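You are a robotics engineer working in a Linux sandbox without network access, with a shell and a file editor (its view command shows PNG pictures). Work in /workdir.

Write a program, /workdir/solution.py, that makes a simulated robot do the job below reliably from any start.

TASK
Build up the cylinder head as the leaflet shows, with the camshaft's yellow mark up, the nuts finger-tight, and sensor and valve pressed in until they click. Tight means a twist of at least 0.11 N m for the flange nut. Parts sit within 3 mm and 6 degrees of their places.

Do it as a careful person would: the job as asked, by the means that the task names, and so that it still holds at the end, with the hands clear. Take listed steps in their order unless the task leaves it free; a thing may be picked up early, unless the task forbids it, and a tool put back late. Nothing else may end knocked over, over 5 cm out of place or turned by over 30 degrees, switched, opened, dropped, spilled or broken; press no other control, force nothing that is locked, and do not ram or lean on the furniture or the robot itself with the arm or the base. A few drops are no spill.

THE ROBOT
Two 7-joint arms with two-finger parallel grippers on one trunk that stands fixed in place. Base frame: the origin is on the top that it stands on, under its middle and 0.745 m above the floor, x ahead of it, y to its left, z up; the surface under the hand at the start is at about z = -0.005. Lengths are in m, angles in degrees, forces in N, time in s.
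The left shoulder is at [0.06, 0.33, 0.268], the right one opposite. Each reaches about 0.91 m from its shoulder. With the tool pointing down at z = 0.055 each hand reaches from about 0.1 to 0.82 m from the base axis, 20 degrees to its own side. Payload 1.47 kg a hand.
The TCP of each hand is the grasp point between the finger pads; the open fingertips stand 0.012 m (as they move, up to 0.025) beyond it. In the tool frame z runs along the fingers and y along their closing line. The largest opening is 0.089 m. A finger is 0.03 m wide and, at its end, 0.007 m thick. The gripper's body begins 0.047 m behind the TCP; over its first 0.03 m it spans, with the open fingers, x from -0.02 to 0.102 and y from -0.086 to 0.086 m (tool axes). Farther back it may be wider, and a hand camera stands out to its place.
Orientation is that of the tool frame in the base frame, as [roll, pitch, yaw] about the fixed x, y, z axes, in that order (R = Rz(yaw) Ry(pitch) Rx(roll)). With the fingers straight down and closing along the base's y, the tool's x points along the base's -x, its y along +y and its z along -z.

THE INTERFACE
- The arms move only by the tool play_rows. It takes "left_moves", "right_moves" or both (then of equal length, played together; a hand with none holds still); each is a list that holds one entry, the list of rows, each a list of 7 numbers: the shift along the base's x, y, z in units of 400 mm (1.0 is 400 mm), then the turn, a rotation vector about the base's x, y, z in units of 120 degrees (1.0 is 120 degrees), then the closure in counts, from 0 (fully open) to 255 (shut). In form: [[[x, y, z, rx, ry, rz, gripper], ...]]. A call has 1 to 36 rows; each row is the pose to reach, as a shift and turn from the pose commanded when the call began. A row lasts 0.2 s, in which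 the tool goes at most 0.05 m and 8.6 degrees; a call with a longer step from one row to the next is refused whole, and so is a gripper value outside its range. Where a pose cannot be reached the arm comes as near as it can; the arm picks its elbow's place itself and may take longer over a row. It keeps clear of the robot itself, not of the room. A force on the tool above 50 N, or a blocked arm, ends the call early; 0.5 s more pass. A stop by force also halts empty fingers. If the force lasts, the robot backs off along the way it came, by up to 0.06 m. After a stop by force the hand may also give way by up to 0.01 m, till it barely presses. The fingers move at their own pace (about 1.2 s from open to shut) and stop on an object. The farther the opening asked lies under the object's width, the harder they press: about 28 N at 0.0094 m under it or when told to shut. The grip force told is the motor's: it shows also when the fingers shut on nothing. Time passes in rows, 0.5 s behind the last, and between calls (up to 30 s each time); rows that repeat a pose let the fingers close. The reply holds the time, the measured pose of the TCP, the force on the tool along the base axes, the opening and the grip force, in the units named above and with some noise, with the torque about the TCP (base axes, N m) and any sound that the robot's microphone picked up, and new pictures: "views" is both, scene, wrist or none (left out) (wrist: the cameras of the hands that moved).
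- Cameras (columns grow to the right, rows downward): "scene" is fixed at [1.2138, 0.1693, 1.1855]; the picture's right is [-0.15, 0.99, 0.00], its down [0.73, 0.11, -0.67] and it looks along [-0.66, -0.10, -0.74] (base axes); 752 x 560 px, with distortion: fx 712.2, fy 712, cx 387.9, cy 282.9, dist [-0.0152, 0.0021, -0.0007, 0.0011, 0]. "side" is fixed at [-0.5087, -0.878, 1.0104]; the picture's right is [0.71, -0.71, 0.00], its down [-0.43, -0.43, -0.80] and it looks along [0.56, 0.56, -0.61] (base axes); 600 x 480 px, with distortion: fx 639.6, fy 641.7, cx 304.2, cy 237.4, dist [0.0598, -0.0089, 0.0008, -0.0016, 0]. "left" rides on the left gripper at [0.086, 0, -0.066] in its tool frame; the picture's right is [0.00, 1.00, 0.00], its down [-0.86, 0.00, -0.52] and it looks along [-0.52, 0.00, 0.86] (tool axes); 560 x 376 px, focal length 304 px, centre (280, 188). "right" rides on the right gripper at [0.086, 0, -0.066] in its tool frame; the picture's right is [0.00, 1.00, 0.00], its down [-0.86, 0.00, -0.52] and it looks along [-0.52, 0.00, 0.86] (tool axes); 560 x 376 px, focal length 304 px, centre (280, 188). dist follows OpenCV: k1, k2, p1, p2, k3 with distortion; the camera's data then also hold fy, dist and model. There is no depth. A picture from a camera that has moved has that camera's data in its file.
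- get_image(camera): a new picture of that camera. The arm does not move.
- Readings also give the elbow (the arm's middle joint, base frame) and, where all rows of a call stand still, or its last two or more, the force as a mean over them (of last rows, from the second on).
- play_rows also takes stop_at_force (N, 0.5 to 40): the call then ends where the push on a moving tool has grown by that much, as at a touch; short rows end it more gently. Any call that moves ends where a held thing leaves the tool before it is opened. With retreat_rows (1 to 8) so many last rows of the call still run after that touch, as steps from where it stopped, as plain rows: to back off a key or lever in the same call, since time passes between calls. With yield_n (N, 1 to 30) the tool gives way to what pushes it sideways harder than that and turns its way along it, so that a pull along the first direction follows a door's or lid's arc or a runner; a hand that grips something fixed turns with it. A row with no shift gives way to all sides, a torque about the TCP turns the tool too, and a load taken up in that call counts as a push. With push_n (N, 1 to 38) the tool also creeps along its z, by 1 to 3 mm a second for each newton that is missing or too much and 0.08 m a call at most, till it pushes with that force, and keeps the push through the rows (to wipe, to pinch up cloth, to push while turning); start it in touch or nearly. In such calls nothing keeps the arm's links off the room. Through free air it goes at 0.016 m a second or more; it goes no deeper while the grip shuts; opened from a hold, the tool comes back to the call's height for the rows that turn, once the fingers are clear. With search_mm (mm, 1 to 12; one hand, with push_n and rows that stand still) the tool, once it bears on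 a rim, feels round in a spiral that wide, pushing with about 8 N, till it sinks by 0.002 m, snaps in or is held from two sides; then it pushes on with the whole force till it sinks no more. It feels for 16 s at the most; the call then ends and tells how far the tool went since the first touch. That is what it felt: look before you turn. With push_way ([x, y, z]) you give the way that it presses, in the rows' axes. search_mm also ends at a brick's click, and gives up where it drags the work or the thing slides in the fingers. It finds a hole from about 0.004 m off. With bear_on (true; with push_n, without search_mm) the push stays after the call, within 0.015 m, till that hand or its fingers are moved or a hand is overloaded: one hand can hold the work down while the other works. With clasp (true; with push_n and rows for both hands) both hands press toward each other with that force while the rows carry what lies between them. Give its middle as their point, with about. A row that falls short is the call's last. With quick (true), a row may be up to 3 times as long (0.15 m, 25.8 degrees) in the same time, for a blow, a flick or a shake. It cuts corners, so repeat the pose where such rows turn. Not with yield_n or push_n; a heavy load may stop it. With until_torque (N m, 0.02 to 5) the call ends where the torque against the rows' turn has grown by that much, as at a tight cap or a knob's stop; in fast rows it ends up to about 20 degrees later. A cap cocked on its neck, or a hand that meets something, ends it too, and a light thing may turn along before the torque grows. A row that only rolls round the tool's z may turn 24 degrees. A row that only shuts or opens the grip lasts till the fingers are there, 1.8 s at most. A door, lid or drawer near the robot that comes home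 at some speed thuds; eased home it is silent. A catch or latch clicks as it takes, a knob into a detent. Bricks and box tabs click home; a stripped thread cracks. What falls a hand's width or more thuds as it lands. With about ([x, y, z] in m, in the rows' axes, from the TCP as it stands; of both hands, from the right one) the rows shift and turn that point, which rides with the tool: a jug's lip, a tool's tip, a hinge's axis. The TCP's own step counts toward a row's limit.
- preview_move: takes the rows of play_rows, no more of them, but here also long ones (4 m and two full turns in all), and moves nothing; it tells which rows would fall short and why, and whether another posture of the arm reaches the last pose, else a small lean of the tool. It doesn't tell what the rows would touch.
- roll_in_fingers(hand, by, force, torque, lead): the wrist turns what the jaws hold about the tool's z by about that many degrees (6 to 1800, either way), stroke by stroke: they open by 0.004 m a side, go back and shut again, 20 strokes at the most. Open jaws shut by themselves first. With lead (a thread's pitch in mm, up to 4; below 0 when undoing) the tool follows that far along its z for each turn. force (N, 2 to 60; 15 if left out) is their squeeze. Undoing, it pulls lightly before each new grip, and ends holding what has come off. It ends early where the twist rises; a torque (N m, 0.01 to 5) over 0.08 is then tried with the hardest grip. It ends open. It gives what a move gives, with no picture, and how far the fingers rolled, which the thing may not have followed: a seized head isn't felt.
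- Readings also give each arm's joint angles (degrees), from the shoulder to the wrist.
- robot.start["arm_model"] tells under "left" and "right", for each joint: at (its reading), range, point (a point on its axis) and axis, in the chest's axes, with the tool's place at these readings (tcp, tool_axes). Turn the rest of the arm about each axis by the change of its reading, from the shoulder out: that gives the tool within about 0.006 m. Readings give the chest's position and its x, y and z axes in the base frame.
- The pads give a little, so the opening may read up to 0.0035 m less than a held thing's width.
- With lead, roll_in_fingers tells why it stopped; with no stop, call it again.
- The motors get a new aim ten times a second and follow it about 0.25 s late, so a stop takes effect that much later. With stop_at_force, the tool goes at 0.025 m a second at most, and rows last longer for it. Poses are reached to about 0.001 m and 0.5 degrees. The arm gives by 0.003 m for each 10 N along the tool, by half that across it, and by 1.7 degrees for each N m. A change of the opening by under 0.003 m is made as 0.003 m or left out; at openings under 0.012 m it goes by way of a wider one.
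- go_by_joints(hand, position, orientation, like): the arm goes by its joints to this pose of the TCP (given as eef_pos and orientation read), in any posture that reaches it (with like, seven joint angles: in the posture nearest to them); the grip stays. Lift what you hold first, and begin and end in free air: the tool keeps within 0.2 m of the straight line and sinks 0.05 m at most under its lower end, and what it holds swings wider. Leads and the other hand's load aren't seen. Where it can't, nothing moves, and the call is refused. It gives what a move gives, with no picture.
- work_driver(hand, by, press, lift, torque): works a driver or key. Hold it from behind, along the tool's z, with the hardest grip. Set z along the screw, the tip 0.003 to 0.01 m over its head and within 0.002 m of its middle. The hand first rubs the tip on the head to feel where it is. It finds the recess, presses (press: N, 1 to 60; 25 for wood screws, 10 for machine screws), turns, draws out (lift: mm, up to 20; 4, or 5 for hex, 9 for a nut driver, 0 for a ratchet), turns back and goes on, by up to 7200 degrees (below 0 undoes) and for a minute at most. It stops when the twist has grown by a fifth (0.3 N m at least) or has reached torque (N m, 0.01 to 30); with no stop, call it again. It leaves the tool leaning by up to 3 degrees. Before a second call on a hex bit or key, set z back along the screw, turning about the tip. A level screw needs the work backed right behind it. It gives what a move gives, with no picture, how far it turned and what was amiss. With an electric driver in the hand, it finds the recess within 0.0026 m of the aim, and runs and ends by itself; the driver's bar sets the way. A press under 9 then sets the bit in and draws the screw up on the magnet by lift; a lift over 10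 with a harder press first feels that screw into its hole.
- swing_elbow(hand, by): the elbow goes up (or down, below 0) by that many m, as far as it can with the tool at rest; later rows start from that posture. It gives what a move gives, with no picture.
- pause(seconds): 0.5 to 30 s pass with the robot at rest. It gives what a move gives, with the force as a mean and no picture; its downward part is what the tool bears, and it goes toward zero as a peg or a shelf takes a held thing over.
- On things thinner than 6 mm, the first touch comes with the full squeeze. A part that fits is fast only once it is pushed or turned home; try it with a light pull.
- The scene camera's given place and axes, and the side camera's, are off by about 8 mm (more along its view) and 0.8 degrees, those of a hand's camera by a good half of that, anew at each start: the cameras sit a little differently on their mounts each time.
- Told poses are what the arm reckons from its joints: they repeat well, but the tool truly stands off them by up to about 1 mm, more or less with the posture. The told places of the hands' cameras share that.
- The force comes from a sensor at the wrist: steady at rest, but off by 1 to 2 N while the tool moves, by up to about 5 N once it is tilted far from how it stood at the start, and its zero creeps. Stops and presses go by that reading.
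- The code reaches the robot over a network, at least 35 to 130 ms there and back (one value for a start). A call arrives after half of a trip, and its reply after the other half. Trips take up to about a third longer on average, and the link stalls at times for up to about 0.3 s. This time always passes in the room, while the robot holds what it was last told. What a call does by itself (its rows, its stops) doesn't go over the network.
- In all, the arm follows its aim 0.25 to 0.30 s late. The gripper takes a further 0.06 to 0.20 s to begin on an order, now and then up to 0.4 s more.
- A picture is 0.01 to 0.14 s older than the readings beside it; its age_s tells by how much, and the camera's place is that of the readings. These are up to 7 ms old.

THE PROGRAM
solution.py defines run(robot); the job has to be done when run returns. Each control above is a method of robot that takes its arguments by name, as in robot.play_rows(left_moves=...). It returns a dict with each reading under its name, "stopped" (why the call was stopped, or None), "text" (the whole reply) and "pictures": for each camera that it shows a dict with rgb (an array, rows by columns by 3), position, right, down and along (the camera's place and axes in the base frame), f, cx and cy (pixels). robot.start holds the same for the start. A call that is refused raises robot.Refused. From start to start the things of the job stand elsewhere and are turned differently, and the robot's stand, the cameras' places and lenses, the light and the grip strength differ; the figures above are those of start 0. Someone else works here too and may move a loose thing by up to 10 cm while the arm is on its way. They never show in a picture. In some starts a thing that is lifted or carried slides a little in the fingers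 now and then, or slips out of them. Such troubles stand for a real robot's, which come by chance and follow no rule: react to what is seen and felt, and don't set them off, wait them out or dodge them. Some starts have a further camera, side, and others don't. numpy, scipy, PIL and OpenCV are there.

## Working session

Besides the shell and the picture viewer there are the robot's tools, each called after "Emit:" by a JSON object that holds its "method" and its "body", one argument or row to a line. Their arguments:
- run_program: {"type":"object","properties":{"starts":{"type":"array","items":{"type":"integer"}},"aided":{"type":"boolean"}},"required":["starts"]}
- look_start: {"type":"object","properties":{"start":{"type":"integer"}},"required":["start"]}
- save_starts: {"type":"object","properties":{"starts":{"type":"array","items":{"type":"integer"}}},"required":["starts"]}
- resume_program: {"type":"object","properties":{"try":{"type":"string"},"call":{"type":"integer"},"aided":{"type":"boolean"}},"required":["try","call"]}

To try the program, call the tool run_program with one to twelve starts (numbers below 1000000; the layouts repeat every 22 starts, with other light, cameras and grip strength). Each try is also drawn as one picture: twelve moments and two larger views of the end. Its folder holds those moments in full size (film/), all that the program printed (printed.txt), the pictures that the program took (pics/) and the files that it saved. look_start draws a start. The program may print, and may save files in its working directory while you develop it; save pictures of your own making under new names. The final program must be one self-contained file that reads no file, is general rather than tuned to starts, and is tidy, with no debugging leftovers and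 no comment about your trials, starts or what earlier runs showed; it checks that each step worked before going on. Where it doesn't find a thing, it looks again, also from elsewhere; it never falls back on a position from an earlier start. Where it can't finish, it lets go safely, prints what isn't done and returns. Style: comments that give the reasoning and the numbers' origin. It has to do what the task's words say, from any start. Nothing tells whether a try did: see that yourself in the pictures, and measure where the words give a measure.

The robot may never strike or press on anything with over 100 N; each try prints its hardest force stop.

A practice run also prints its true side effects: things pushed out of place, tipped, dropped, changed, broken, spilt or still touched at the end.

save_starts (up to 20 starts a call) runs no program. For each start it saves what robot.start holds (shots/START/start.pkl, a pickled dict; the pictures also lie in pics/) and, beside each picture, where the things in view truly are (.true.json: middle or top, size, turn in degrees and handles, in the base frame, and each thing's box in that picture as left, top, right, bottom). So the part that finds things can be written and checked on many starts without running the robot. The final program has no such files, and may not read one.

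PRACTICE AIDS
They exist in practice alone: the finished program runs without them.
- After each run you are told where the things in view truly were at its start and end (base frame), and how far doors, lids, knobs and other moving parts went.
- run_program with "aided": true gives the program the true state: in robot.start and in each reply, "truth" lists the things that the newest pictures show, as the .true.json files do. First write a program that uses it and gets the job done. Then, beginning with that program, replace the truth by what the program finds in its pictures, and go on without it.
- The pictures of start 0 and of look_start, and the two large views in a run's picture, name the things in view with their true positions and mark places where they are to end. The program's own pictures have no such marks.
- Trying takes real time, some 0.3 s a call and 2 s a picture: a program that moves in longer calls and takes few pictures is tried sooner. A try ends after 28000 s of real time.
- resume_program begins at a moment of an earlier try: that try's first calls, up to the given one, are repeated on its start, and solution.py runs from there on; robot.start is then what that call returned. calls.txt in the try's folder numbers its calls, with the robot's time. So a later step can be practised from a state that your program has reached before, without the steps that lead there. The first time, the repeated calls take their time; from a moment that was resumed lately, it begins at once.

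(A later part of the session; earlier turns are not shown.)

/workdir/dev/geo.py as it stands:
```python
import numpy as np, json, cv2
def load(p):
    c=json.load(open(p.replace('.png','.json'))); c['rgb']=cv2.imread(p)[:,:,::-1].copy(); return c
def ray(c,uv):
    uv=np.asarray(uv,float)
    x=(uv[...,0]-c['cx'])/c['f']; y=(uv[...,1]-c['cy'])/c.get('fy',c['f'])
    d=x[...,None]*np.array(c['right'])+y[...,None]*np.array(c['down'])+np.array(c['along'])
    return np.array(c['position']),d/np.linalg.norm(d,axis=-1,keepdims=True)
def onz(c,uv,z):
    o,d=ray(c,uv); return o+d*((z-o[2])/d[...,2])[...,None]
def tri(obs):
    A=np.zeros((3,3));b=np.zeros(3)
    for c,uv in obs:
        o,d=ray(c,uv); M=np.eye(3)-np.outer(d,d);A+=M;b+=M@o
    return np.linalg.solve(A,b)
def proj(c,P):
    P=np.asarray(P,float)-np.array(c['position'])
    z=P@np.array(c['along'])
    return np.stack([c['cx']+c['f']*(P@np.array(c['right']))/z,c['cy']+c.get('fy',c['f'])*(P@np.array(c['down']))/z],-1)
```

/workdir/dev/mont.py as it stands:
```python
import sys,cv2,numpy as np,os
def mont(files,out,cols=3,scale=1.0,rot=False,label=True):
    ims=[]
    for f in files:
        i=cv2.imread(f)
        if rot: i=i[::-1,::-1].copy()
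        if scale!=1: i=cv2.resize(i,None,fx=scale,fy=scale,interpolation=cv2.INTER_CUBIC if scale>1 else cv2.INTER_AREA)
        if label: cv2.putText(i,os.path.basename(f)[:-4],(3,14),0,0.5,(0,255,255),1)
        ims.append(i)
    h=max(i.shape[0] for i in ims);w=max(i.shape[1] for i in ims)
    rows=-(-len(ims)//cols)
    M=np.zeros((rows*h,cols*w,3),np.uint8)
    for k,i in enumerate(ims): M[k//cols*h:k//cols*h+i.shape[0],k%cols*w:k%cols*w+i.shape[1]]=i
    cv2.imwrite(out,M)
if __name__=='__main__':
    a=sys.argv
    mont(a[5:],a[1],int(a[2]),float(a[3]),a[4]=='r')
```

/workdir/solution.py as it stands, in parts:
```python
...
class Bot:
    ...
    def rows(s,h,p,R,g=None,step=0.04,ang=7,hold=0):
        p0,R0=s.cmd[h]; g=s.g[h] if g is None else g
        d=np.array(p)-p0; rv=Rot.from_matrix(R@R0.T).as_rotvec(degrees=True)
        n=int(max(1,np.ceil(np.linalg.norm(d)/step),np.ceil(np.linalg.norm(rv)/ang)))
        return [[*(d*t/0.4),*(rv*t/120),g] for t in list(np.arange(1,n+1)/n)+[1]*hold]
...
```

```bash
cd /workdir
cat > dev/base.py <<'E'
import numpy as np, cv2, json, pickle
from scipy.spatial.transform import Rotation as Rot
np.set_printoptions(precision=4,suppress=True,linewidth=150)
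CAM_AT=np.array([0.086,0,-0.066]); CAM_AX=np.array([[0,1,0],[-0.8557,0,-0.5175],[-0.5175,0,0.8557]]).T
def Rz(a): return Rot.from_euler('z',a,degrees=True).as_matrix()
def Ry(a): return Rot.from_euler('y',a,degrees=True).as_matrix()
def Rx(a): return Rot.from_euler('x',a,degrees=True).as_matrix()
DOWN=np.diag([-1.,1,-1])
BASE={'left':np.array([.06,.33]),'right':np.array([.06,-.33])}
def tool(psi=0,tilt=0,roll=0): return Rz(psi)@Ry(tilt)@Rx(roll)@DOWN
def az(h,p):
    d=np.array(p[:2])-BASE[h]; return np.degrees(np.arctan2(d[1],d[0]))
def split(R):
    z=R[:,2]; ax=np.cross([0,0,-1],z); n=np.linalg.norm(ax)
    sw=ax/max(n,1e-9)*np.arctan2(n,-z[2])
    T=Rot.from_rotvec(-sw).as_matrix()@R@DOWN
    return sw,np.degrees(np.arctan2(T[1,0],T[0,0]))
def counts(gap): return float(np.clip(255*(1-gap/0.0887),0,255))
class Bot:
    def __init__(s,robot):
        s.r=robot; s.last=robot.start; s.g={h:0 if robot.start[h+'_finger_gap']>0.08 else (255 if robot.start[h+'_grip_force']>5 else counts(robot.start[h+'_finger_gap'])) for h in ('left','right')}; s.n=0
        s.cmd={h:s.pose(h) for h in ('left','right')}; s.log=[]
    def pose(s,h):
        return np.array(s.last[h+'_eef_pos']),Rot.from_euler('xyz',s.last[h+'_orientation'],degrees=True).as_matrix()
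    def j7(s,h): return s.last[h+'_joint angles'][6]
    def path(s,h,p,R,step,ang):
        p0,R0=s.cmd[h]; sw0,y0=split(R0); sw1,y1=split(R)
        sg=1 if h=='left' else -1
        dy=(y1-y0+180)%360-180
        daz=(az(h,p)-az(h,p0)+180)%360-180
        j=s.j7(h)+sg*(dy-daz)
        if abs(dy)>3 or abs(daz)>20:
            if j>185: dy-=sg*360
            if j<-185: dy+=sg*360
        tot=np.hypot(dy,np.degrees(np.linalg.norm(sw1-sw0)))
        n=int(max(1,np.ceil(np.linalg.norm(p-p0)/step),np.ceil(tot/ang)))
        return [(p0+(p-p0)*t,Rot.from_rotvec(sw0+(sw1-sw0)*t).as_matrix()@Rz(y0+dy*t)@DOWN) for t in np.arange(1,n+1)/n]
    def play(s,h,poses,g=None,**kw):
        g=s.g[h] if g is None else g
        while poses:
            p0,R0=s.cmd[h]; rows=[]
            for p,R in poses[:36]:
                rv=Rot.from_matrix(R@R0.T).as_rotvec(degrees=True)
                rows.append([float(x) for x in [*((p-p0)/.4),*(rv/120),g]])
                if np.linalg.norm(rv)>110: break
            s.last=s.r.play_rows(**{h+'_moves':[rows]},**kw); s.g[h]=g
            s.cmd[h]=poses[len(rows)-1]; poses=poses[len(rows):]
            if s.last['stopped'] or 'push_n' in kw or 'yield_n' in kw:
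                if s.last['stopped']: print('stopped',s.last['stopped'])
                s.cmd[h]=s.pose(h); break
        return s.last
    def move(s,h,p=None,R=None,g=None,step=0.04,ang=7,hold=0,**kw):
        p=s.cmd[h][0] if p is None else np.array(p,float); R=s.cmd[h][1] if R is None else R
        ps=s.path(h,p,R,step,ang); ps+=ps[-1:]*hold
        s.play(h,ps,g,**kw)
        e=np.linalg.norm(s.pose(h)[0]-p); ea=Rot.from_matrix(s.pose(h)[1]@R.T).magnitude()*57.3
        if (e>0.003 or ea>2) and not set(kw)-{'views'}:
            print('off',h,np.round(p,3),round(e,4),round(ea,1),s.extra()); s.cmd[h]=s.pose(h)
        return s.last
    def by(s,h,d,**kw): return s.move(h,s.cmd[h][0]+d,**kw)
    def extra(s):
        return [l for l in s.last['text'].split('\n') if not l.startswith(('left_','right_','chest','time'))]
    def show(s,h,tag=''):
        L=s.last; print(tag,'t',L['time'],L[h+'_eef_pos'],L[h+'_orientation'],'F',L[h+'_ft_force'],'T',L[h+'_torque'],'gap',L[h+'_finger_gap'],'gf',L[h+'_grip_force'],'J',L[h+'_joint angles'],[e for e in s.extra() if 'joints allow' not in e])
    def snap(s,h,name):
        s.last=s.r.get_image(camera=h); return s.keep(h,name)
    def keep(s,h,name):
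        c=s.last['pictures'][h]
        cv2.imwrite(name+'.png',c['rgb'][:,:,::-1])
        d={k:(np.asarray(v).tolist() if k!='model' else v) for k,v in c.items() if k!='rgb'}
        d['hand']=h
        for a in ('left','right'):
            d[a+'_pos']=s.last[a+'_eef_pos']; d[a+'_ori']=s.last[a+'_orientation']; d[a+'_gap']=s.last[a+'_finger_gap'];d[a+'_J']=s.last[a+'_joint angles']
        json.dump(d,open(name+'.json','w')); return c
    def look(s,h,target,dist,R,name=None):
        along=R@CAM_AX[:,2]
        p=np.array(target)-along*dist-R@CAM_AT
        s.move(h,p,R,hold=2,views='wrist')
        s.n+=1
        return s.keep(h,name or f'k{s.n:03d}_{h}')
E
cat > dev/x2.py <<'E'
def run(robot):
    b=Bot(robot)
    c=np.array([0.305,-0.01,0.1])
    b.move('left',[0.3,0.5,0.35],tool(90))
    for h,o in (('right','left'),('left','right')):
        sg=-1 if h=='right' else 1
        for psi,tilt,d,dy in ((0,31,.3,0),(0,0,.25,0),(0,0,.23,-.1),(0,0,.23,.1),(90,0,.25,0),(90,15,.25,.1),(90,15,.25,-.1),(180,0,.25,0),(180,20,.25,.1),(180,20,.25,-.1),(270,10,.25,0)):
            b.look(h,c+[0,dy,0],d,tool(sg*psi,tilt)); b.show(h)
        b.move(h,[0.3,sg*0.5,0.4],tool(sg*180)); b.show(h)
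    # the left gripper, seen by the right camera
    b.move('left',[0.35,0.15,0.25],tool(90)); b.show('left')
    for psi in (90,180,270):
        for g in (0,170,255) if psi==90 else (170,):
            b.move('left',None,tool(psi),g=g,hold=6)
            b.look('right',[0.35,0.15,0.33],0.33,tool(90-360,-58.84)); b.show('right'); b.show('left')
    b.move('right',[0.3,-0.3,0.35],tool(-90))
    b.move('left',[0.47,0.27,0.25],tool(90))
    for g in (0,60,120,170,210,255):
        b.move('left',[0.47,0.27,0.035],g=g,hold=6,views='wrist'); b.keep('left',f'g{g}')
        b.move('left',[0.47,0.27,0.0],stop_at_force=3,step=0.002); b.show('left',g)
        b.by('left',[0,0,.015])
E
cat dev/base.py dev/x2.py > solution.py
```

```text
(no output)
```

Emit:
{"method": "run_program", "body": {
  "starts": [0]
}}

```text
start 0: the program ran to its end; ended at 149 s after 58 calls; force stops 0; side effects: none; picture: runs/005_start0/film.png
truly, at the start (base frame, m): exhaust tappet middle [0.234, 0.34, 0.008], turned -69.0 degrees; inlet tappet middle [0.353, 0.438, 0.008], turned -10.0 degrees; inlet tappet middle [0.509, 0.204, 0.008], turned 87.0 degrees; exhaust tappet middle [0.29, 0.315, 0.008], turned 175.0 degrees; exhaust tappet middle [0.259, 0.554, 0.008], turned -17.0 degrees; inlet tappet middle [0.538, 0.354, 0.008], turned 62.0 degrees; inlet tappet middle [0.244, 0.266, 0.008], turned 120.0 degrees; exhaust tappet middle [0.243, 0.401, 0.008], turned -116.0 degrees; camshaft middle [0.108, 0.014, 0.034], turned -96.0 degrees; bearing cap middle [0.505, -0.094, 0.008], turned 160.0 degrees; bearing cap middle [0.176, -0.196, 0.008], turned 164.0 degrees; bearing cap middle [0.241, -0.265, 0.008], turned -153.0 degrees; flange nut middle [0.439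, -0.03, 0.001], turned -34.0 degrees; flange nut middle [0.352, -0.484, 0.001], turned -48.0 degrees; flange nut middle [0.17, -0.403, 0.001], turned 45.0 degrees; flange nut middle [0.299, -0.314, 0.001], turned -20.0 degrees
truly, at the end (base frame, m): exhaust tappet middle [0.234, 0.34, 0.008], turned -69.0 degrees; inlet tappet middle [0.353, 0.438, 0.008], turned -10.0 degrees; inlet tappet middle [0.509, 0.204, 0.008], turned 87.0 degrees; exhaust tappet middle [0.29, 0.315, 0.008], turned 175.0 degrees; exhaust tappet middle [0.259, 0.554, 0.008], turned -17.0 degrees; inlet tappet middle [0.538, 0.354, 0.008], turned 62.0 degrees; inlet tappet middle [0.244, 0.266, 0.008], turned 120.0 degrees; exhaust tappet middle [0.243, 0.401, 0.008], turned -116.0 degrees; camshaft middle [0.108, 0.014, 0.034], turned -96.0 degrees; bearing cap middle [0.505, -0.094, 0.008], turned 160.0 degrees; bearing cap middle [0.176, -0.196, 0.008], turned 164.0 degrees; bearing cap middle [0.241, -0.265, 0.008], turned -153.0 degrees; flange nut middle [0.439, -0.03, 0.001], turned -34.0 degrees; flange nut middle [0.352, -0.484, 0.001], turned -48.0 degrees; flange nut middle [0.17, -0.403, 0.001], turned 45.0 degrees; flange nut middle [0.299, -0.314, 0.001], turned -20.0 degrees
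topped stopped in row 13 (left hand): the force on the tool changed by as much as was asked; the commanded pose now lies on the row's line, as far along as the tool got
60 t 124.2 [0.4698, 0.2697, 0.014] [179.9, 0.0, -89.8] F [0.4, 0.5, 1.2] T [-0.06, 0.06, 0.0] gap 0.068 gf 0.7 J [107.4, -79.7, -94.5, 133.4, -85.5, 79.7, -29.7] ["stopped in row 13 (left hand): the force on the tool changed by as much as was asked; the commanded pose now lies on the row's line, as far along as the tool got"]
stopped stopped in row 11 (left hand): the force on the tool changed by as much as was asked; the commanded pose now lies on the row's line, as far along as the tool got
120 t 129.9 [0.4701, 0.27, 0.0182] [-180.0, 0.0, -89.8] F [0.3, 0.4, 1.2] T [-0.06, 0.09, 0.0] gap 0.0469 gf 0.0 J [107.4, -78.8, -94.1, 133.4, -84.6, 79.4, -29.9] ["stopped in row 11 (left hand): the force on the tool changed by as much as was asked; the commanded pose now lies on the row's line, as far along as the tool got"]
stopped stopped in row 10 (left hand): the force on the tool changed by as much as was asked; the commanded pose now lies on the row's line, as far along as the tool got
170 t 135.5 [0.4703, 0.2701, 0.0195] [-180.0, 0.0, -89.8] F [0.4, 0.3, 1.1] T [-0.03, 0.09, 0.01] gap 0.0299 gf 0.1 J [107.4, -78.1, -94.1, 133.4, -84.0, 78.9, -30.0] ["stopped in row 10 (left hand): the force on the tool changed by as much as was asked; the commanded pose now lies on the row's line, as far along as the tool got"]
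stopped stopped in row 10 (left hand): the force on the tool changed by as much as was asked; the commanded pose now lies on the row's line, as far along as the tool got
210 t 141.5 [0.4698, 0.2703, 0.0202] [179.9, 0.0, -89.8] F [0.5, 0.2, 1.3] T [-0.02, 0.12, 0.0] gap 0.016 gf 0.0 J [107.3, -77.5, -94.2, 133.6, -83.7, 78.4, -30.1] ["stopped in row 10 (left hand): the force on the tool changed by as much as was asked; the commanded pose now lies on the row's line, as far along as the tool got"]
stopped stopped in row 10 (left hand): the force on the tool changed by as much as was asked; the commanded pose now lies on the row's line, as far along as the tool got
255 t 147.6 [0.4698, 0.2699, 0.0193] [-180.0, 0.0, -89.8] F [0.6, -0.1, 1.1] T [0.01, 0.13, 0.0] gap 0.0 gf 22.8 J [107.4, -77.0, -94.6, 133.6, -83.5, 77.8, -30.1] ["stopped in row 10 (left hand): the force on the tool changed by as much as was asked; the commanded pose now lies on the row's line, as far along as the tool got"]
```

```bash
cd /workdir; ls runs; ls runs/*_start0/ | tail -80 | tr '\n' ' '
```

```text
003_start0
005_start0
calls.txt film film.png pics printed.txt solution.py  runs/005_start0/: calls.txt film film.png g0.json g0.png g120.json g120.png g170.json g170.png g210.json g210.png g255.json g255.png g60.json g60.png k001_right.json k001_right.png k002_right.json k002_right.png k003_right.json k003_right.png k004_right.json k004_right.png k005_right.json k005_right.png k006_right.json k006_right.png k007_right.json k007_right.png k008_right.json k008_right.png k009_right.json k009_right.png k010_right.json k010_right.png k011_right.json k011_right.png k012_left.json k012_left.png k013_left.json k013_left.png k014_left.json k014_left.png k015_left.json k015_left.png k016_left.json k016_left.png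 k017_left.json k017_left.png k018_left.json k018_left.png k019_left.json k019_left.png k020_left.json k020_left.png k021_left.json k021_left.png k022_left.json k022_left.png k023_right.json k023_right.png k024_right.json k024_right.png k025_right.json k025_right.png k026_right.json k026_right.png k027_right.json k027_right.png pics printed.txt solution.py 
```

```bash
cd /workdir; R=runs/005_start0; cut -c1-250 $R/printed.txt | head -42 | sed 's/F \[.*gap/gap/'; python3 dev/mont.py v/a.png 3 1 n $R/k0{01,02,05,06,08,09,11,13,19}*.png; python3 dev/mont.py v/b.png 3 1 r $R/k02[3-7]*.png $R/g{0,120,210,255}.png
```

```text
 t 5.4 [0.3437, -0.0098, 0.2994] [179.9, -30.7, -179.9] gap 0.0887 gf 0.2 J [34.6, 9.4, 3.1, 94.4, 18.1, 100.8, -142.7] []
 t 7.5 [0.262, -0.0103, 0.2478] [179.9, -0.1, 180.0] gap 0.0887 gf 0.1 J [42.1, -19.0, 14.0, 132.2, 5.1, 66.3, -126.7] []
 t 9.2 [0.2717, -0.1096, 0.2309] [179.9, -0.1, 180.0] gap 0.0887 gf 0.1 J [39.5, -33.2, 5.7, 146.3, 3.5, 66.8, -137.1] []
 t 11.3 [0.2723, 0.0903, 0.2304] [-180.0, -0.1, 180.0] gap 0.0887 gf 0.1 J [44.4, 0.3, 18.8, 116.2, 0.0, 63.6, -116.8] []
 t 15.0 [0.305, 0.0335, 0.2477] [179.8, 0.0, 89.9] gap 0.0887 gf 0.2 J [37.8, -7.0, 17.6, 121.0, 2.1, 65.6, -35.6] []
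 t 16.7 [0.3054, 0.0939, 0.2546] [-179.9, -14.9, 89.9] gap 0.0887 gf 0.2 J [39.0, -6.2, 17.2, 122.9, 12.9, 51.3, -40.7] []
 t 18.8 [0.3049, -0.1061, 0.2535] [-179.9, -14.9, 89.9] gap 0.0887 gf 0.0 J [33.1, -35.8, 1.6, 147.2, 15.2, 61.0, -62.0] []
 t 22.7 [0.3487, -0.01, 0.248] [179.9, -0.1, -0.2] gap 0.0887 gf 0.0 J [16.5, -9.3, 29.8, 122.3, 4.9, 65.9, 44.1] []
 t 24.4 [0.2952, 0.0901, 0.2537] [-179.8, -19.9, -0.3] gap 0.0887 gf 0.0 J [20.6, -6.4, 46.0, 121.1, -16.5, 56.3, 75.3] []
 t 26.5 [0.2953, -0.1098, 0.2536] [180.0, -20.1, -0.1] gap 0.0887 gf 0.1 J [29.6, -44.5, 19.9, 153.0, -0.6, 55.5, 46.2] []
 t 30.4 [0.3055, -0.0268, 0.2532] [179.8, -10.1, -89.9] gap 0.0887 gf 0.1 J [1.4, -14.8, 48.3, 121.8, 4.6, 76.0, 136.6] []
 t 33.9 [0.2997, -0.5004, 0.4002] [179.8, -0.2, 0.0] gap 0.0887 gf 0.0 J [20.4, -44.0, -31.7, 117.3, -22.0, 101.0, -8.0] []
 t 37.8 [0.3435, -0.0105, 0.2987] [-179.9, -31.0, 179.9] gap 0.0887 gf 0.1 J [73.5, 15.4, -40.3, 90.3, 26.5, 104.4, -147.6] []
 t 39.9 [0.2615, -0.0105, 0.2477] [-179.9, 0.1, -179.9] gap 0.0887 gf 0.0 J [86.2, -16.6, -24.4, 129.2, -7.4, 66.0, -114.2] []
 t 41.6 [0.2719, -0.1103, 0.2301] [-179.9, 0.1, -179.9] gap 0.0887 gf 0.0 J [87.2, 3.8, -23.4, 112.5, 1.7, 63.9, -116.9] []
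 t 43.7 [0.272, 0.09, 0.2304] [-179.9, 0.1, -179.9] gap 0.0887 gf 0.1 J [79.8, -33.8, -27.0, 143.8, -15.8, 67.6, -117.0] []
 t 47.4 [0.3048, -0.0533, 0.2475] [-179.9, -0.2, -90.0] gap 0.0887 gf 0.0 J [71.7, -3.8, -13.9, 117.9, -0.9, 65.6, -31.8] []
 t 49.3 [0.3054, 0.0864, 0.2539] [179.8, -15.1, -89.9] gap 0.0887 gf 0.1 J [66.2, -36.8, -24.3, 146.1, -4.2, 57.5, -43.0] []
 t 51.4 [0.3048, -0.1141, 0.2538] [179.8, -15.0, -90.0] gap 0.0887 gf 0.1 J [76.2, -2.9, -17.6, 119.8, 9.2, 50.5, -36.6] []
 t 55.3 [0.3482, -0.0102, 0.2474] [-179.8, 0.0, 0.1] gap 0.0887 gf 0.1 J [65.2, -5.3, -14.9, 119.3, -1.6, 65.9, 51.1] []
 t 57.0 [0.2955, 0.0904, 0.2533] [-180.0, -20.1, 0.1] gap 0.0887 gf 0.1 J [65.1, -38.0, -8.5, 149.5, -25.8, 59.7, 69.5] []
 t 59.1 [0.2948, -0.1098, 0.2533] [180.0, -20.0, 0.1] gap 0.0887 gf 0.0 J [69.7, -0.8, -0.4, 116.9, -22.1, 58.6, 80.1] []
 t 63.0 [0.3054, 0.0066, 0.2528] [-179.9, -10.1, 90.0] gap 0.0887 gf 0.1 J [58.8, -6.4, -2.7, 118.6, -6.0, 76.3, 148.0] []
 t 67.1 [0.3006, 0.4994, 0.4002] [180.0, 0.3, 0.3] gap 0.0887 gf 0.1 J [65.8, -70.2, -36.8, 112.5, -43.1, 124.8, 23.9] []
 t 71.2 [0.3503, 0.1503, 0.2497] [-180.0, 0.0, -89.8] gap 0.0887 gf 0.0 J [116.5, -67.4, -55.8, 133.2, -50.2, 96.6, -10.6] []
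 t 77.6 [0.3499, -0.079, 0.3693] [179.7, 59.0, -90.2] gap 0.0887 gf 0.1 J [15.9, -36.0, -2.8, 143.6, 60.9, 69.4, 81.6] []
 t 77.6 [0.3502, 0.1504, 0.2497] [-180.0, 0.0, -89.8] gap 0.0887 gf 0.1 J [116.5, -67.4, -55.8, 133.2, -50.2, 96.6, -10.6] []
 t 81.8 [0.3498, -0.0792, 0.3694] [179.8, 58.9, -90.1] gap 0.0887 gf 0.0 J [15.9, -36.1, -2.8, 143.6, 60.9, 69.4, 81.6] []
 t 81.8 [0.3502, 0.1503, 0.2497] [-180.0, 0.0, -89.8] gap 0.0296 gf 0.0 J [116.5, -67.4, -55.8, 133.2, -50.2, 96.6, -10.6] []
 t 85.8 [0.3498, -0.0791, 0.3694] [179.8, 58.9, -90.1] gap 0.0887 gf 0.1 J [15.9, -36.1, -2.8, 143.6, 60.9, 69.4, 81.6] []
 t 85.8 [0.3503, 0.1504, 0.2496] [-180.0, 0.0, -89.8] gap 0.0 gf 22.7 J [116.5, -67.4, -55.8, 133.2, -50.2, 96.6, -10.6] []
 t 91.6 [0.3498, -0.0791, 0.3694] [179.8, 58.9, -90.1] gap 0.0887 gf 0.0 J [15.9, -36.1, -2.8, 143.6, 60.9, 69.4, 81.6] []
 t 91.6 [0.3496, 0.1506, 0.2499] [-179.8, 0.2, -0.1] gap 0.0299 gf 0.2 J [100.4, -48.9, -52.3, 135.3, -36.9, 82.0, 66.1] []
 t 97.3 [0.3498, -0.0791, 0.3694] [179.8, 58.9, -90.1] gap 0.0887 gf 0.1 J [15.9, -36.1, -2.8, 143.6, 60.9, 69.4, 81.6] []
 t 97.3 [0.3502, 0.1507, 0.2499] [-179.9, 0.1, 90.1] gap 0.0299 gf 0.0 J [80.9, -35.7, -40.7, 137.0, -23.3, 73.0, 143.2] []
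stopped stopped in row 16 (left hand): the force on the tool changed by as much as was asked; the commanded pose now lies on the row's line, as far along as the tool got
0 t 118.0 [0.4701, 0.2706, 0.007] [179.9, 0.0, -89.8] gap 0.0887 gf 0.1 J [107.5, -81.0, -95.2, 133.3, -86.9, 80.1, -29.7] ["stopped in row 16 (left hand): the force on the tool changed by as much as was asked;
stopped stopped in row 13 (left hand): the force on the tool changed by as much as was asked; the commanded pose now lies on the row's line, as far along as the tool got
60 t 124.2 [0.4698, 0.2697, 0.014] [179.9, 0.0, -89.8] gap 0.068 gf 0.7 J [107.4, -79.7, -94.5, 133.4, -85.5, 79.7, -29.7] ["stopped in row 13 (left hand): the force on the tool changed by as much as was asked; 
stopped stopped in row 11 (left hand): the force on the tool changed by as much as was asked; the commanded pose now lies on the row's line, as far along as the tool got
120 t 129.9 [0.4701, 0.27, 0.0182] [-180.0, 0.0, -89.8] gap 0.0469 gf 0.0 J [107.4, -78.8, -94.1, 133.4, -84.6, 79.4, -29.9] ["stopped in row 11 (left hand): the force on the tool changed by as much as was asked
stopped stopped in row 10 (left hand): the force on the tool changed by as much as was asked; the commanded pose now lies on the row's line, as far along as the tool got
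```

View /workdir/v/a.png

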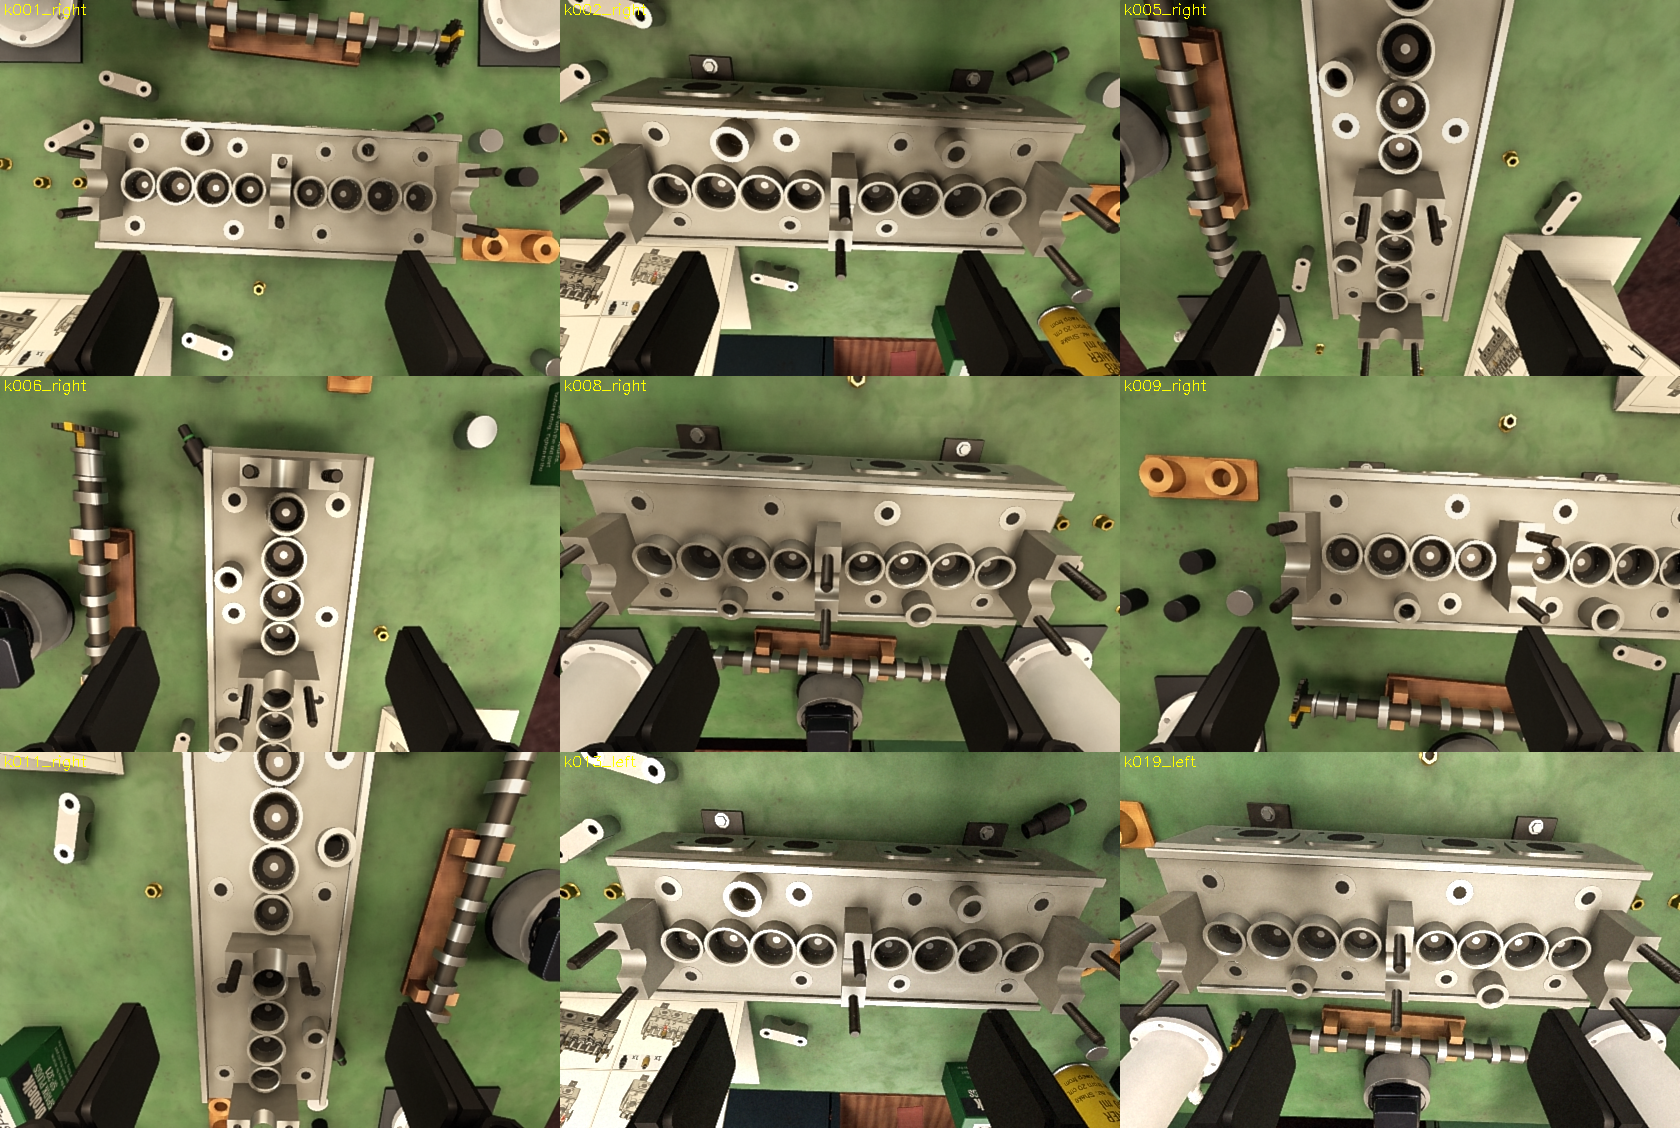

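View /workdir/v/b.png

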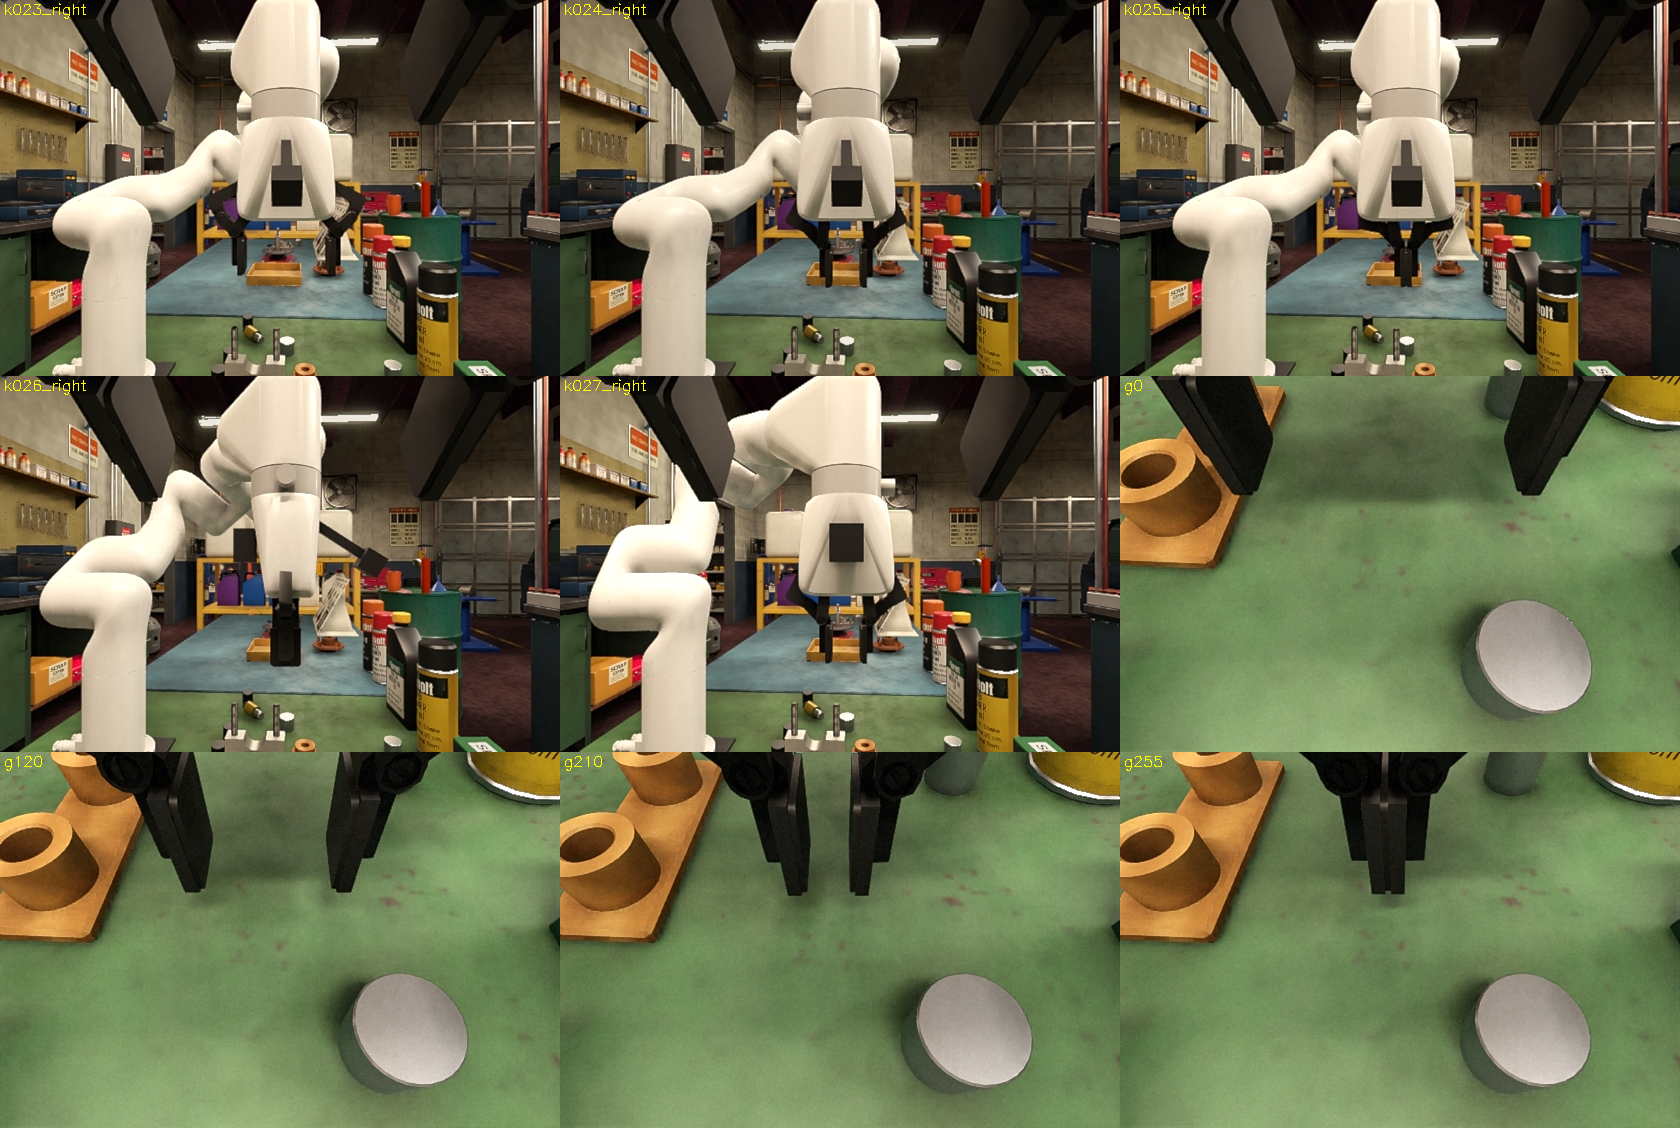

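```bash
cd /workdir
cat > dev/ba.py <<'E'
import sys; sys.path.insert(0,'/workdir/dev')
from geo import *
import glob,pickle
from scipy.spatial.transform import Rotation as Rot
from scipy.optimize import least_squares
from scipy import ndimage as ni
np.set_printoptions(precision=4,suppress=True,linewidth=150)
def fix(c,e):
    A=np.array([c['right'],c['down'],c['along']]).T
    U,_,V=np.linalg.svd(A);A=U@V
    B=A@Rot.from_rotvec(e[3:6]).as_matrix()
    d=dict(c);d['position']=np.array(c['position'])+A@e[:3];d['right'],d['down'],d['along']=B.T
    if len(e)>6: d['f']=c['f']*(1+e[6]); d['cx']=c['cx']+e[7]; d['cy']=c['cy']+e[8]
    return d
def patch(c,ctr,half,res,img=None):
    g=np.arange(-half,half+1e-9,res);X,Y=np.meshgrid(g,g,indexing='ij')
    uv=proj(c,np.stack([X+ctr[0],Y+ctr[1],0*X+ctr[2]],-1)).astype(np.float32)
    img=c['rgb'].astype(np.float32).mean(2) if img is None else img
    return cv2.remap(img,uv[...,0],uv[...,1],cv2.INTER_LINEAR,borderValue=0),g
def disc(c,ctr,rad=0.0045,search=0.008):
    res=0.00025
    P,g=patch(c,ctr,search+0.009,res)
    k=np.arange(-32,33)*res;r=np.hypot(*np.meshgrid(k,k))
    T=np.clip((r-rad)/0.0008,-1,1).astype(np.float32);M=(r<0.008).astype(np.float32)
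    S=np.nan_to_num(cv2.matchTemplate(P,T,cv2.TM_CCOEFF_NORMED,mask=M),posinf=0,neginf=0)
    i,j=np.unravel_index(S.argmax(),S.shape)
    if min(i,j)==0 or max(i,j)==S.shape[0]-1: return None,0
    s=lambda a,b,c_:0.5*(a-c_)/(a-2*b+c_)
    di=s(*S[i-1:i+2,j]);dj=s(*S[i,j-1:j+2])
    return proj(c,[ctr[0]+g[0]+(i+32+di)*res,ctr[1]+g[0]+(j+32+dj)*res,ctr[2]]),S.max()
if __name__=='__main__':
    V=[load(f) for f in sorted(glob.glob('/workdir/runs/005_start0/k0*.png'))[:22]]
    a=np.radians(-2.7);R=np.array([[np.cos(a),-np.sin(a),0],[np.sin(a),np.cos(a),0],[0,0,1]])
    P=np.array([[x,y,0] for x in(-.042,.042) for y in(-.143,-.044,.044,.143)])@R.T+[.308,-.011,.094]
    E={h:np.zeros(6) for h in('left','right')}
    for it in range(3):
        obs=[]
        for n,c in enumerate(V):
            for k,p in enumerate(P):
                uv,s=disc(fix(c,E[c['hand']]),p,search=0.009 if it==0 else 0.003)
                if s>0.85: obs.append((n,k,uv))
        def res(x):
            e={'left':x[:6],'right':x[6:12]};Q=x[12:].reshape(-1,3)
            C=[fix(c,e[c['hand']]) for c in V]
            return np.concatenate([proj(C[n],Q[k])-uv for n,k,uv in obs]+[x[:12]*10])
        s=least_squares(res,np.r_[E['left'],E['right'],P.ravel()],loss='soft_l1',f_scale=0.5,x_scale=0.001)
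        E={'left':s.x[:6],'right':s.x[6:12]};P=s.x[12:].reshape(-1,3)
        print(len(obs),np.sqrt(np.mean(s.fun**2)),E)
    print(P)
    r=s.fun[:-12].reshape(-1,2)
    for n in range(len(V)):
        m=[i for i,o in enumerate(obs) if o[0]==n]; print(n,len(m),r[m].mean(0),r[m].std(0))
    ctr=P.mean(0); yaw=np.arctan2(-(P[3,0]+P[7,0]-P[0,0]-P[4,0]),P[3,1]+P[7,1]-P[0,1]-P[4,1])
    R=Rot.from_euler('z',yaw).as_matrix(); print(ctr,np.degrees(yaw));print((P-ctr)@R)
    pickle.dump((E,ctr,yaw),open('/workdir/dev/ba0.pkl','wb'))
E
python3 dev/ba.py
```

```text
75 0.23342641623166804 {'left': array([-0.0044, -0.0027, -0.0002,  0.0034, -0.0018,  0.0011]), 'right': array([ 0.0022, -0.0014, -0.0032, -0.0021,  0.0135,  0.0013])}
130 0.3286188519009624 {'left': array([-0.0043, -0.0016,  0.0002,  0.0065, -0.0032,  0.0008]), 'right': array([ 0.0024, -0.0012, -0.0032, -0.0014,  0.0123,  0.0001])}
130 0.3288764030880582 {'left': array([-0.0043, -0.0016,  0.0002,  0.0065, -0.0032,  0.0008]), 'right': array([ 0.0024, -0.0012, -0.0032, -0.0014,  0.0123,  0.0001])}
[[ 0.2596 -0.147   0.0934]
 [ 0.2641 -0.0471  0.0934]
 [ 0.2682  0.0428  0.0934]
 [ 0.2728  0.1426  0.0936]
 [ 0.3434 -0.1508  0.0934]
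 [ 0.3479 -0.0509  0.0935]
 [ 0.352   0.039   0.0935]
 [ 0.3566  0.1387  0.0936]]
0 8 [ 0.3452 -0.1667] [0.0462 0.0323]
1 8 [ 0.2451 -0.1431] [0.0809 0.0658]
2 6 [ 0.3133 -0.0655] [0.0446 0.0323]
3 5 [ 0.4062 -0.3076] [0.0464 0.0971]
4 5 [-0.1616 -0.0796] [0.1596 0.1552]
5 5 [-0.2106 -0.1193] [0.0935 0.0464]
6 4 [-0.1018 -0.277 ] [0.0519 0.1011]
7 8 [-0.4274  0.3019] [0.1535 0.112 ]
8 6 [-0.3667  0.4563] [0.0895 0.0614]
9 6 [-0.4656  0.1971] [0.1297 0.1122]
10 4 [0.4587 0.2362] [0.0938 0.0992]
11 8 [-0.2665  0.2774] [0.0795 0.0435]
12 8 [-0.27    0.4772] [0.0748 0.068 ]
13 6 [-0.2694  0.0328] [0.0322 0.0544]
14 5 [-0.1104  0.3868] [0.0717 0.0467]
15 5 [-0.0387 -0.5007] [0.2197 0.1268]
16 4 [-0.3176 -0.3122] [0.0561 0.0532]
17 5 [ 0.1925 -0.3101] [0.1859 0.1158]
18 8 [ 0.7002 -0.281 ] [0.2471 0.1065]
19 5 [ 0.2938 -0.2055] [0.1271 0.0602]
20 6 [ 0.1266 -0.2286] [0.1031 0.0797]
21 5 [0.2732 0.5766] [0.0603 0.1166]
[ 0.3081 -0.0041  0.0935] -2.6054993126660855
[[-0.0419 -0.1449 -0.0001]
 [-0.042  -0.0449 -0.0001]
 [-0.0419  0.045  -0.    ]
 [-0.0419  0.1449  0.0001]
 [ 0.0419 -0.1449 -0.0001]
 [ 0.0419 -0.045   0.    ]
 [ 0.042   0.045   0.    ]
 [ 0.0419  0.1449  0.0002]]
```

```bash
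cd /workdir; cat > dev/hm.py <<'E'
import sys; sys.path.insert(0,'/workdir/dev')
from ba import *
E,ctr,yaw=pickle.load(open('/workdir/dev/ba0.pkl','rb'))
RH=Rot.from_euler('z',yaw).as_matrix()
H=lambda q:np.asarray(q,float)@RH.T+ctr
BOLT=np.array([[x,y,0] for x in(-.042,.042) for y in(-.145,-.045,.045,.145)])
def views():
    V=[load(f) for f in sorted(glob.glob('/workdir/runs/005_start0/k0*.png'))[:22]]
    out=[]
    for c in V:
        c=fix(c,E[c['hand']])
        o=[(p,*disc(c,p,search=0.003)) for p in H(BOLT)];o=[x for x in o if x[2]>0.85]
        s=least_squares(lambda e:np.concatenate([proj(fix(c,e),p)-uv for p,uv,_ in o]+[e[:3]*200,e[3:]*100]),np.zeros(6),x_scale=0.001)
        out.append(fix(c,s.x))
    return out
def edges(V,curve,x0,sign,rounds=(3,2,1.5),thr=6,free=None):
    # curve(x)-> points (n,3), and points shifted outward; sign: +1 brighter outward, -1 darker, 0 either
    x=np.array(x0,float)
    for w in rounds:
        obs=[]
        for c in V:
            G=c.setdefault('g',c['rgb'].astype(np.float32).mean(2))
            P,T=curve(x);uv=proj(c,H(P));t=proj(c,H(P+T*1e-4))-uv;n=np.c_[t[:,1],-t[:,0]];n/=np.linalg.norm(n,axis=1,keepdims=True)
            s=np.arange(-w-0.5,w+0.51,0.25)
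            q=(uv[:,None]+s[None,:,None]*n[:,None]).astype(np.float32)
            I=cv2.remap(G,q[...,0],q[...,1],cv2.INTER_CUBIC,borderValue=0)
            D=I[:,4:]-I[:,:-4];D=np.abs(D) if sign==0 else D*sign
            k=D.argmax(1);ok=(D.max(1)>thr)&(k>0)&(k<D.shape[1]-1)
            obs.append((c,ok,n,uv+n*s[2:-2][k][:,None]))
        def res(x_):
            P,_=curve(x_);return np.concatenate([((proj(c,H(P))-m)*n).sum(1)[ok] for c,ok,n,m in obs]+[(x_-x)*20])
        r=least_squares(res,x,loss='cauchy',f_scale=0.3,x_scale=0.001);x=r.x
    return x,len(r.fun),np.median(np.abs(r.fun)).round(2)
th=np.linspace(0,2*np.pi,48,endpoint=False)
def circ(x): return np.c_[x[0]+x[3]*np.cos(th),x[1]+x[3]*np.sin(th),x[2]+0*th],np.c_[-np.sin(th),np.cos(th),0*th]
def ortho(V,z,xr,yr,res=0.00025):
    X,Y=np.meshgrid(np.arange(*xr,res),np.arange(*yr,res),indexing='ij')
    A=[]
    for c in V:
        uv=proj(c,H(np.stack([X,Y,0*X+z],-1))).astype(np.float32)
        I=cv2.remap(c['rgb'].astype(np.float32),uv[...,0],uv[...,1],cv2.INTER_CUBIC,borderValue=(np.nan,)*3);A.append(I)
    return np.nan_to_num(np.nanmedian(A,0)).clip(0,255).astype(np.uint8)
if __name__=='__main__':
    V=views()
    for y,r in((-.139,.014),(-.103,.016),(-.067,.016),(-.031,.014),(.029,.014),(.065,.016),(.101,.016),(.135,.014)):
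        print('bore in',edges(V,circ,[0,y,.016,r],-1,rounds=(4,3,2,1.5,1.5)))
    print('boss',edges(V,circ,[-.043,-.085,.019,.008],-1,rounds=(4,3,2,1.5)),edges(V,circ,[-.043,.077,.019,.0055],-1,rounds=(4,3,2,1.5)))
    print('bolt',edges(V,circ,[-.042,.045,0,.0045],-1))
    cv2.imwrite('/workdir/v/a.png',np.vstack([ortho(V,z,(-.07,.07),(-.2,.2)) for z in (0,0.016)]+[ortho(V,z,(-.04,.04),(-.2,.2)) for z in (0.044,0.077)])[:,:,::-1])
E
python3 dev/hm.py 2>&1 | grep -v Warn
```

```text
bore in (array([ 0.0002, -0.1367,  0.0143,  0.0134]), 752, np.float64(0.27))
bore in (array([ 0.0002, -0.1011,  0.0139,  0.0153]), 920, np.float64(0.25))
bore in (array([ 0.0001, -0.0651,  0.0138,  0.0153]), 960, np.float64(0.25))
bore in (array([ 0.0002, -0.03  ,  0.0139,  0.0134]), 918, np.float64(0.26))
bore in (array([0.0002, 0.0301, 0.0138, 0.0134]), 896, np.float64(0.25))
bore in (array([0.    , 0.065 , 0.014 , 0.0152]), 969, np.float64(0.24))
bore in (array([0.    , 0.101 , 0.014 , 0.0152]), 858, np.float64(0.25))
bore in (array([0.0001, 0.1369, 0.0141, 0.0132]), 676, np.float64(0.24))
boss (array([-0.0439, -0.0831,  0.0179,  0.0088]), 944, np.float64(0.25)) (array([-0.0439,  0.083 ,  0.018 ,  0.0062]), 803, np.float64(0.2))
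bolt (array([-0.042 ,  0.045 , -0.    ,  0.0052]), 970, np.float64(0.24))
```

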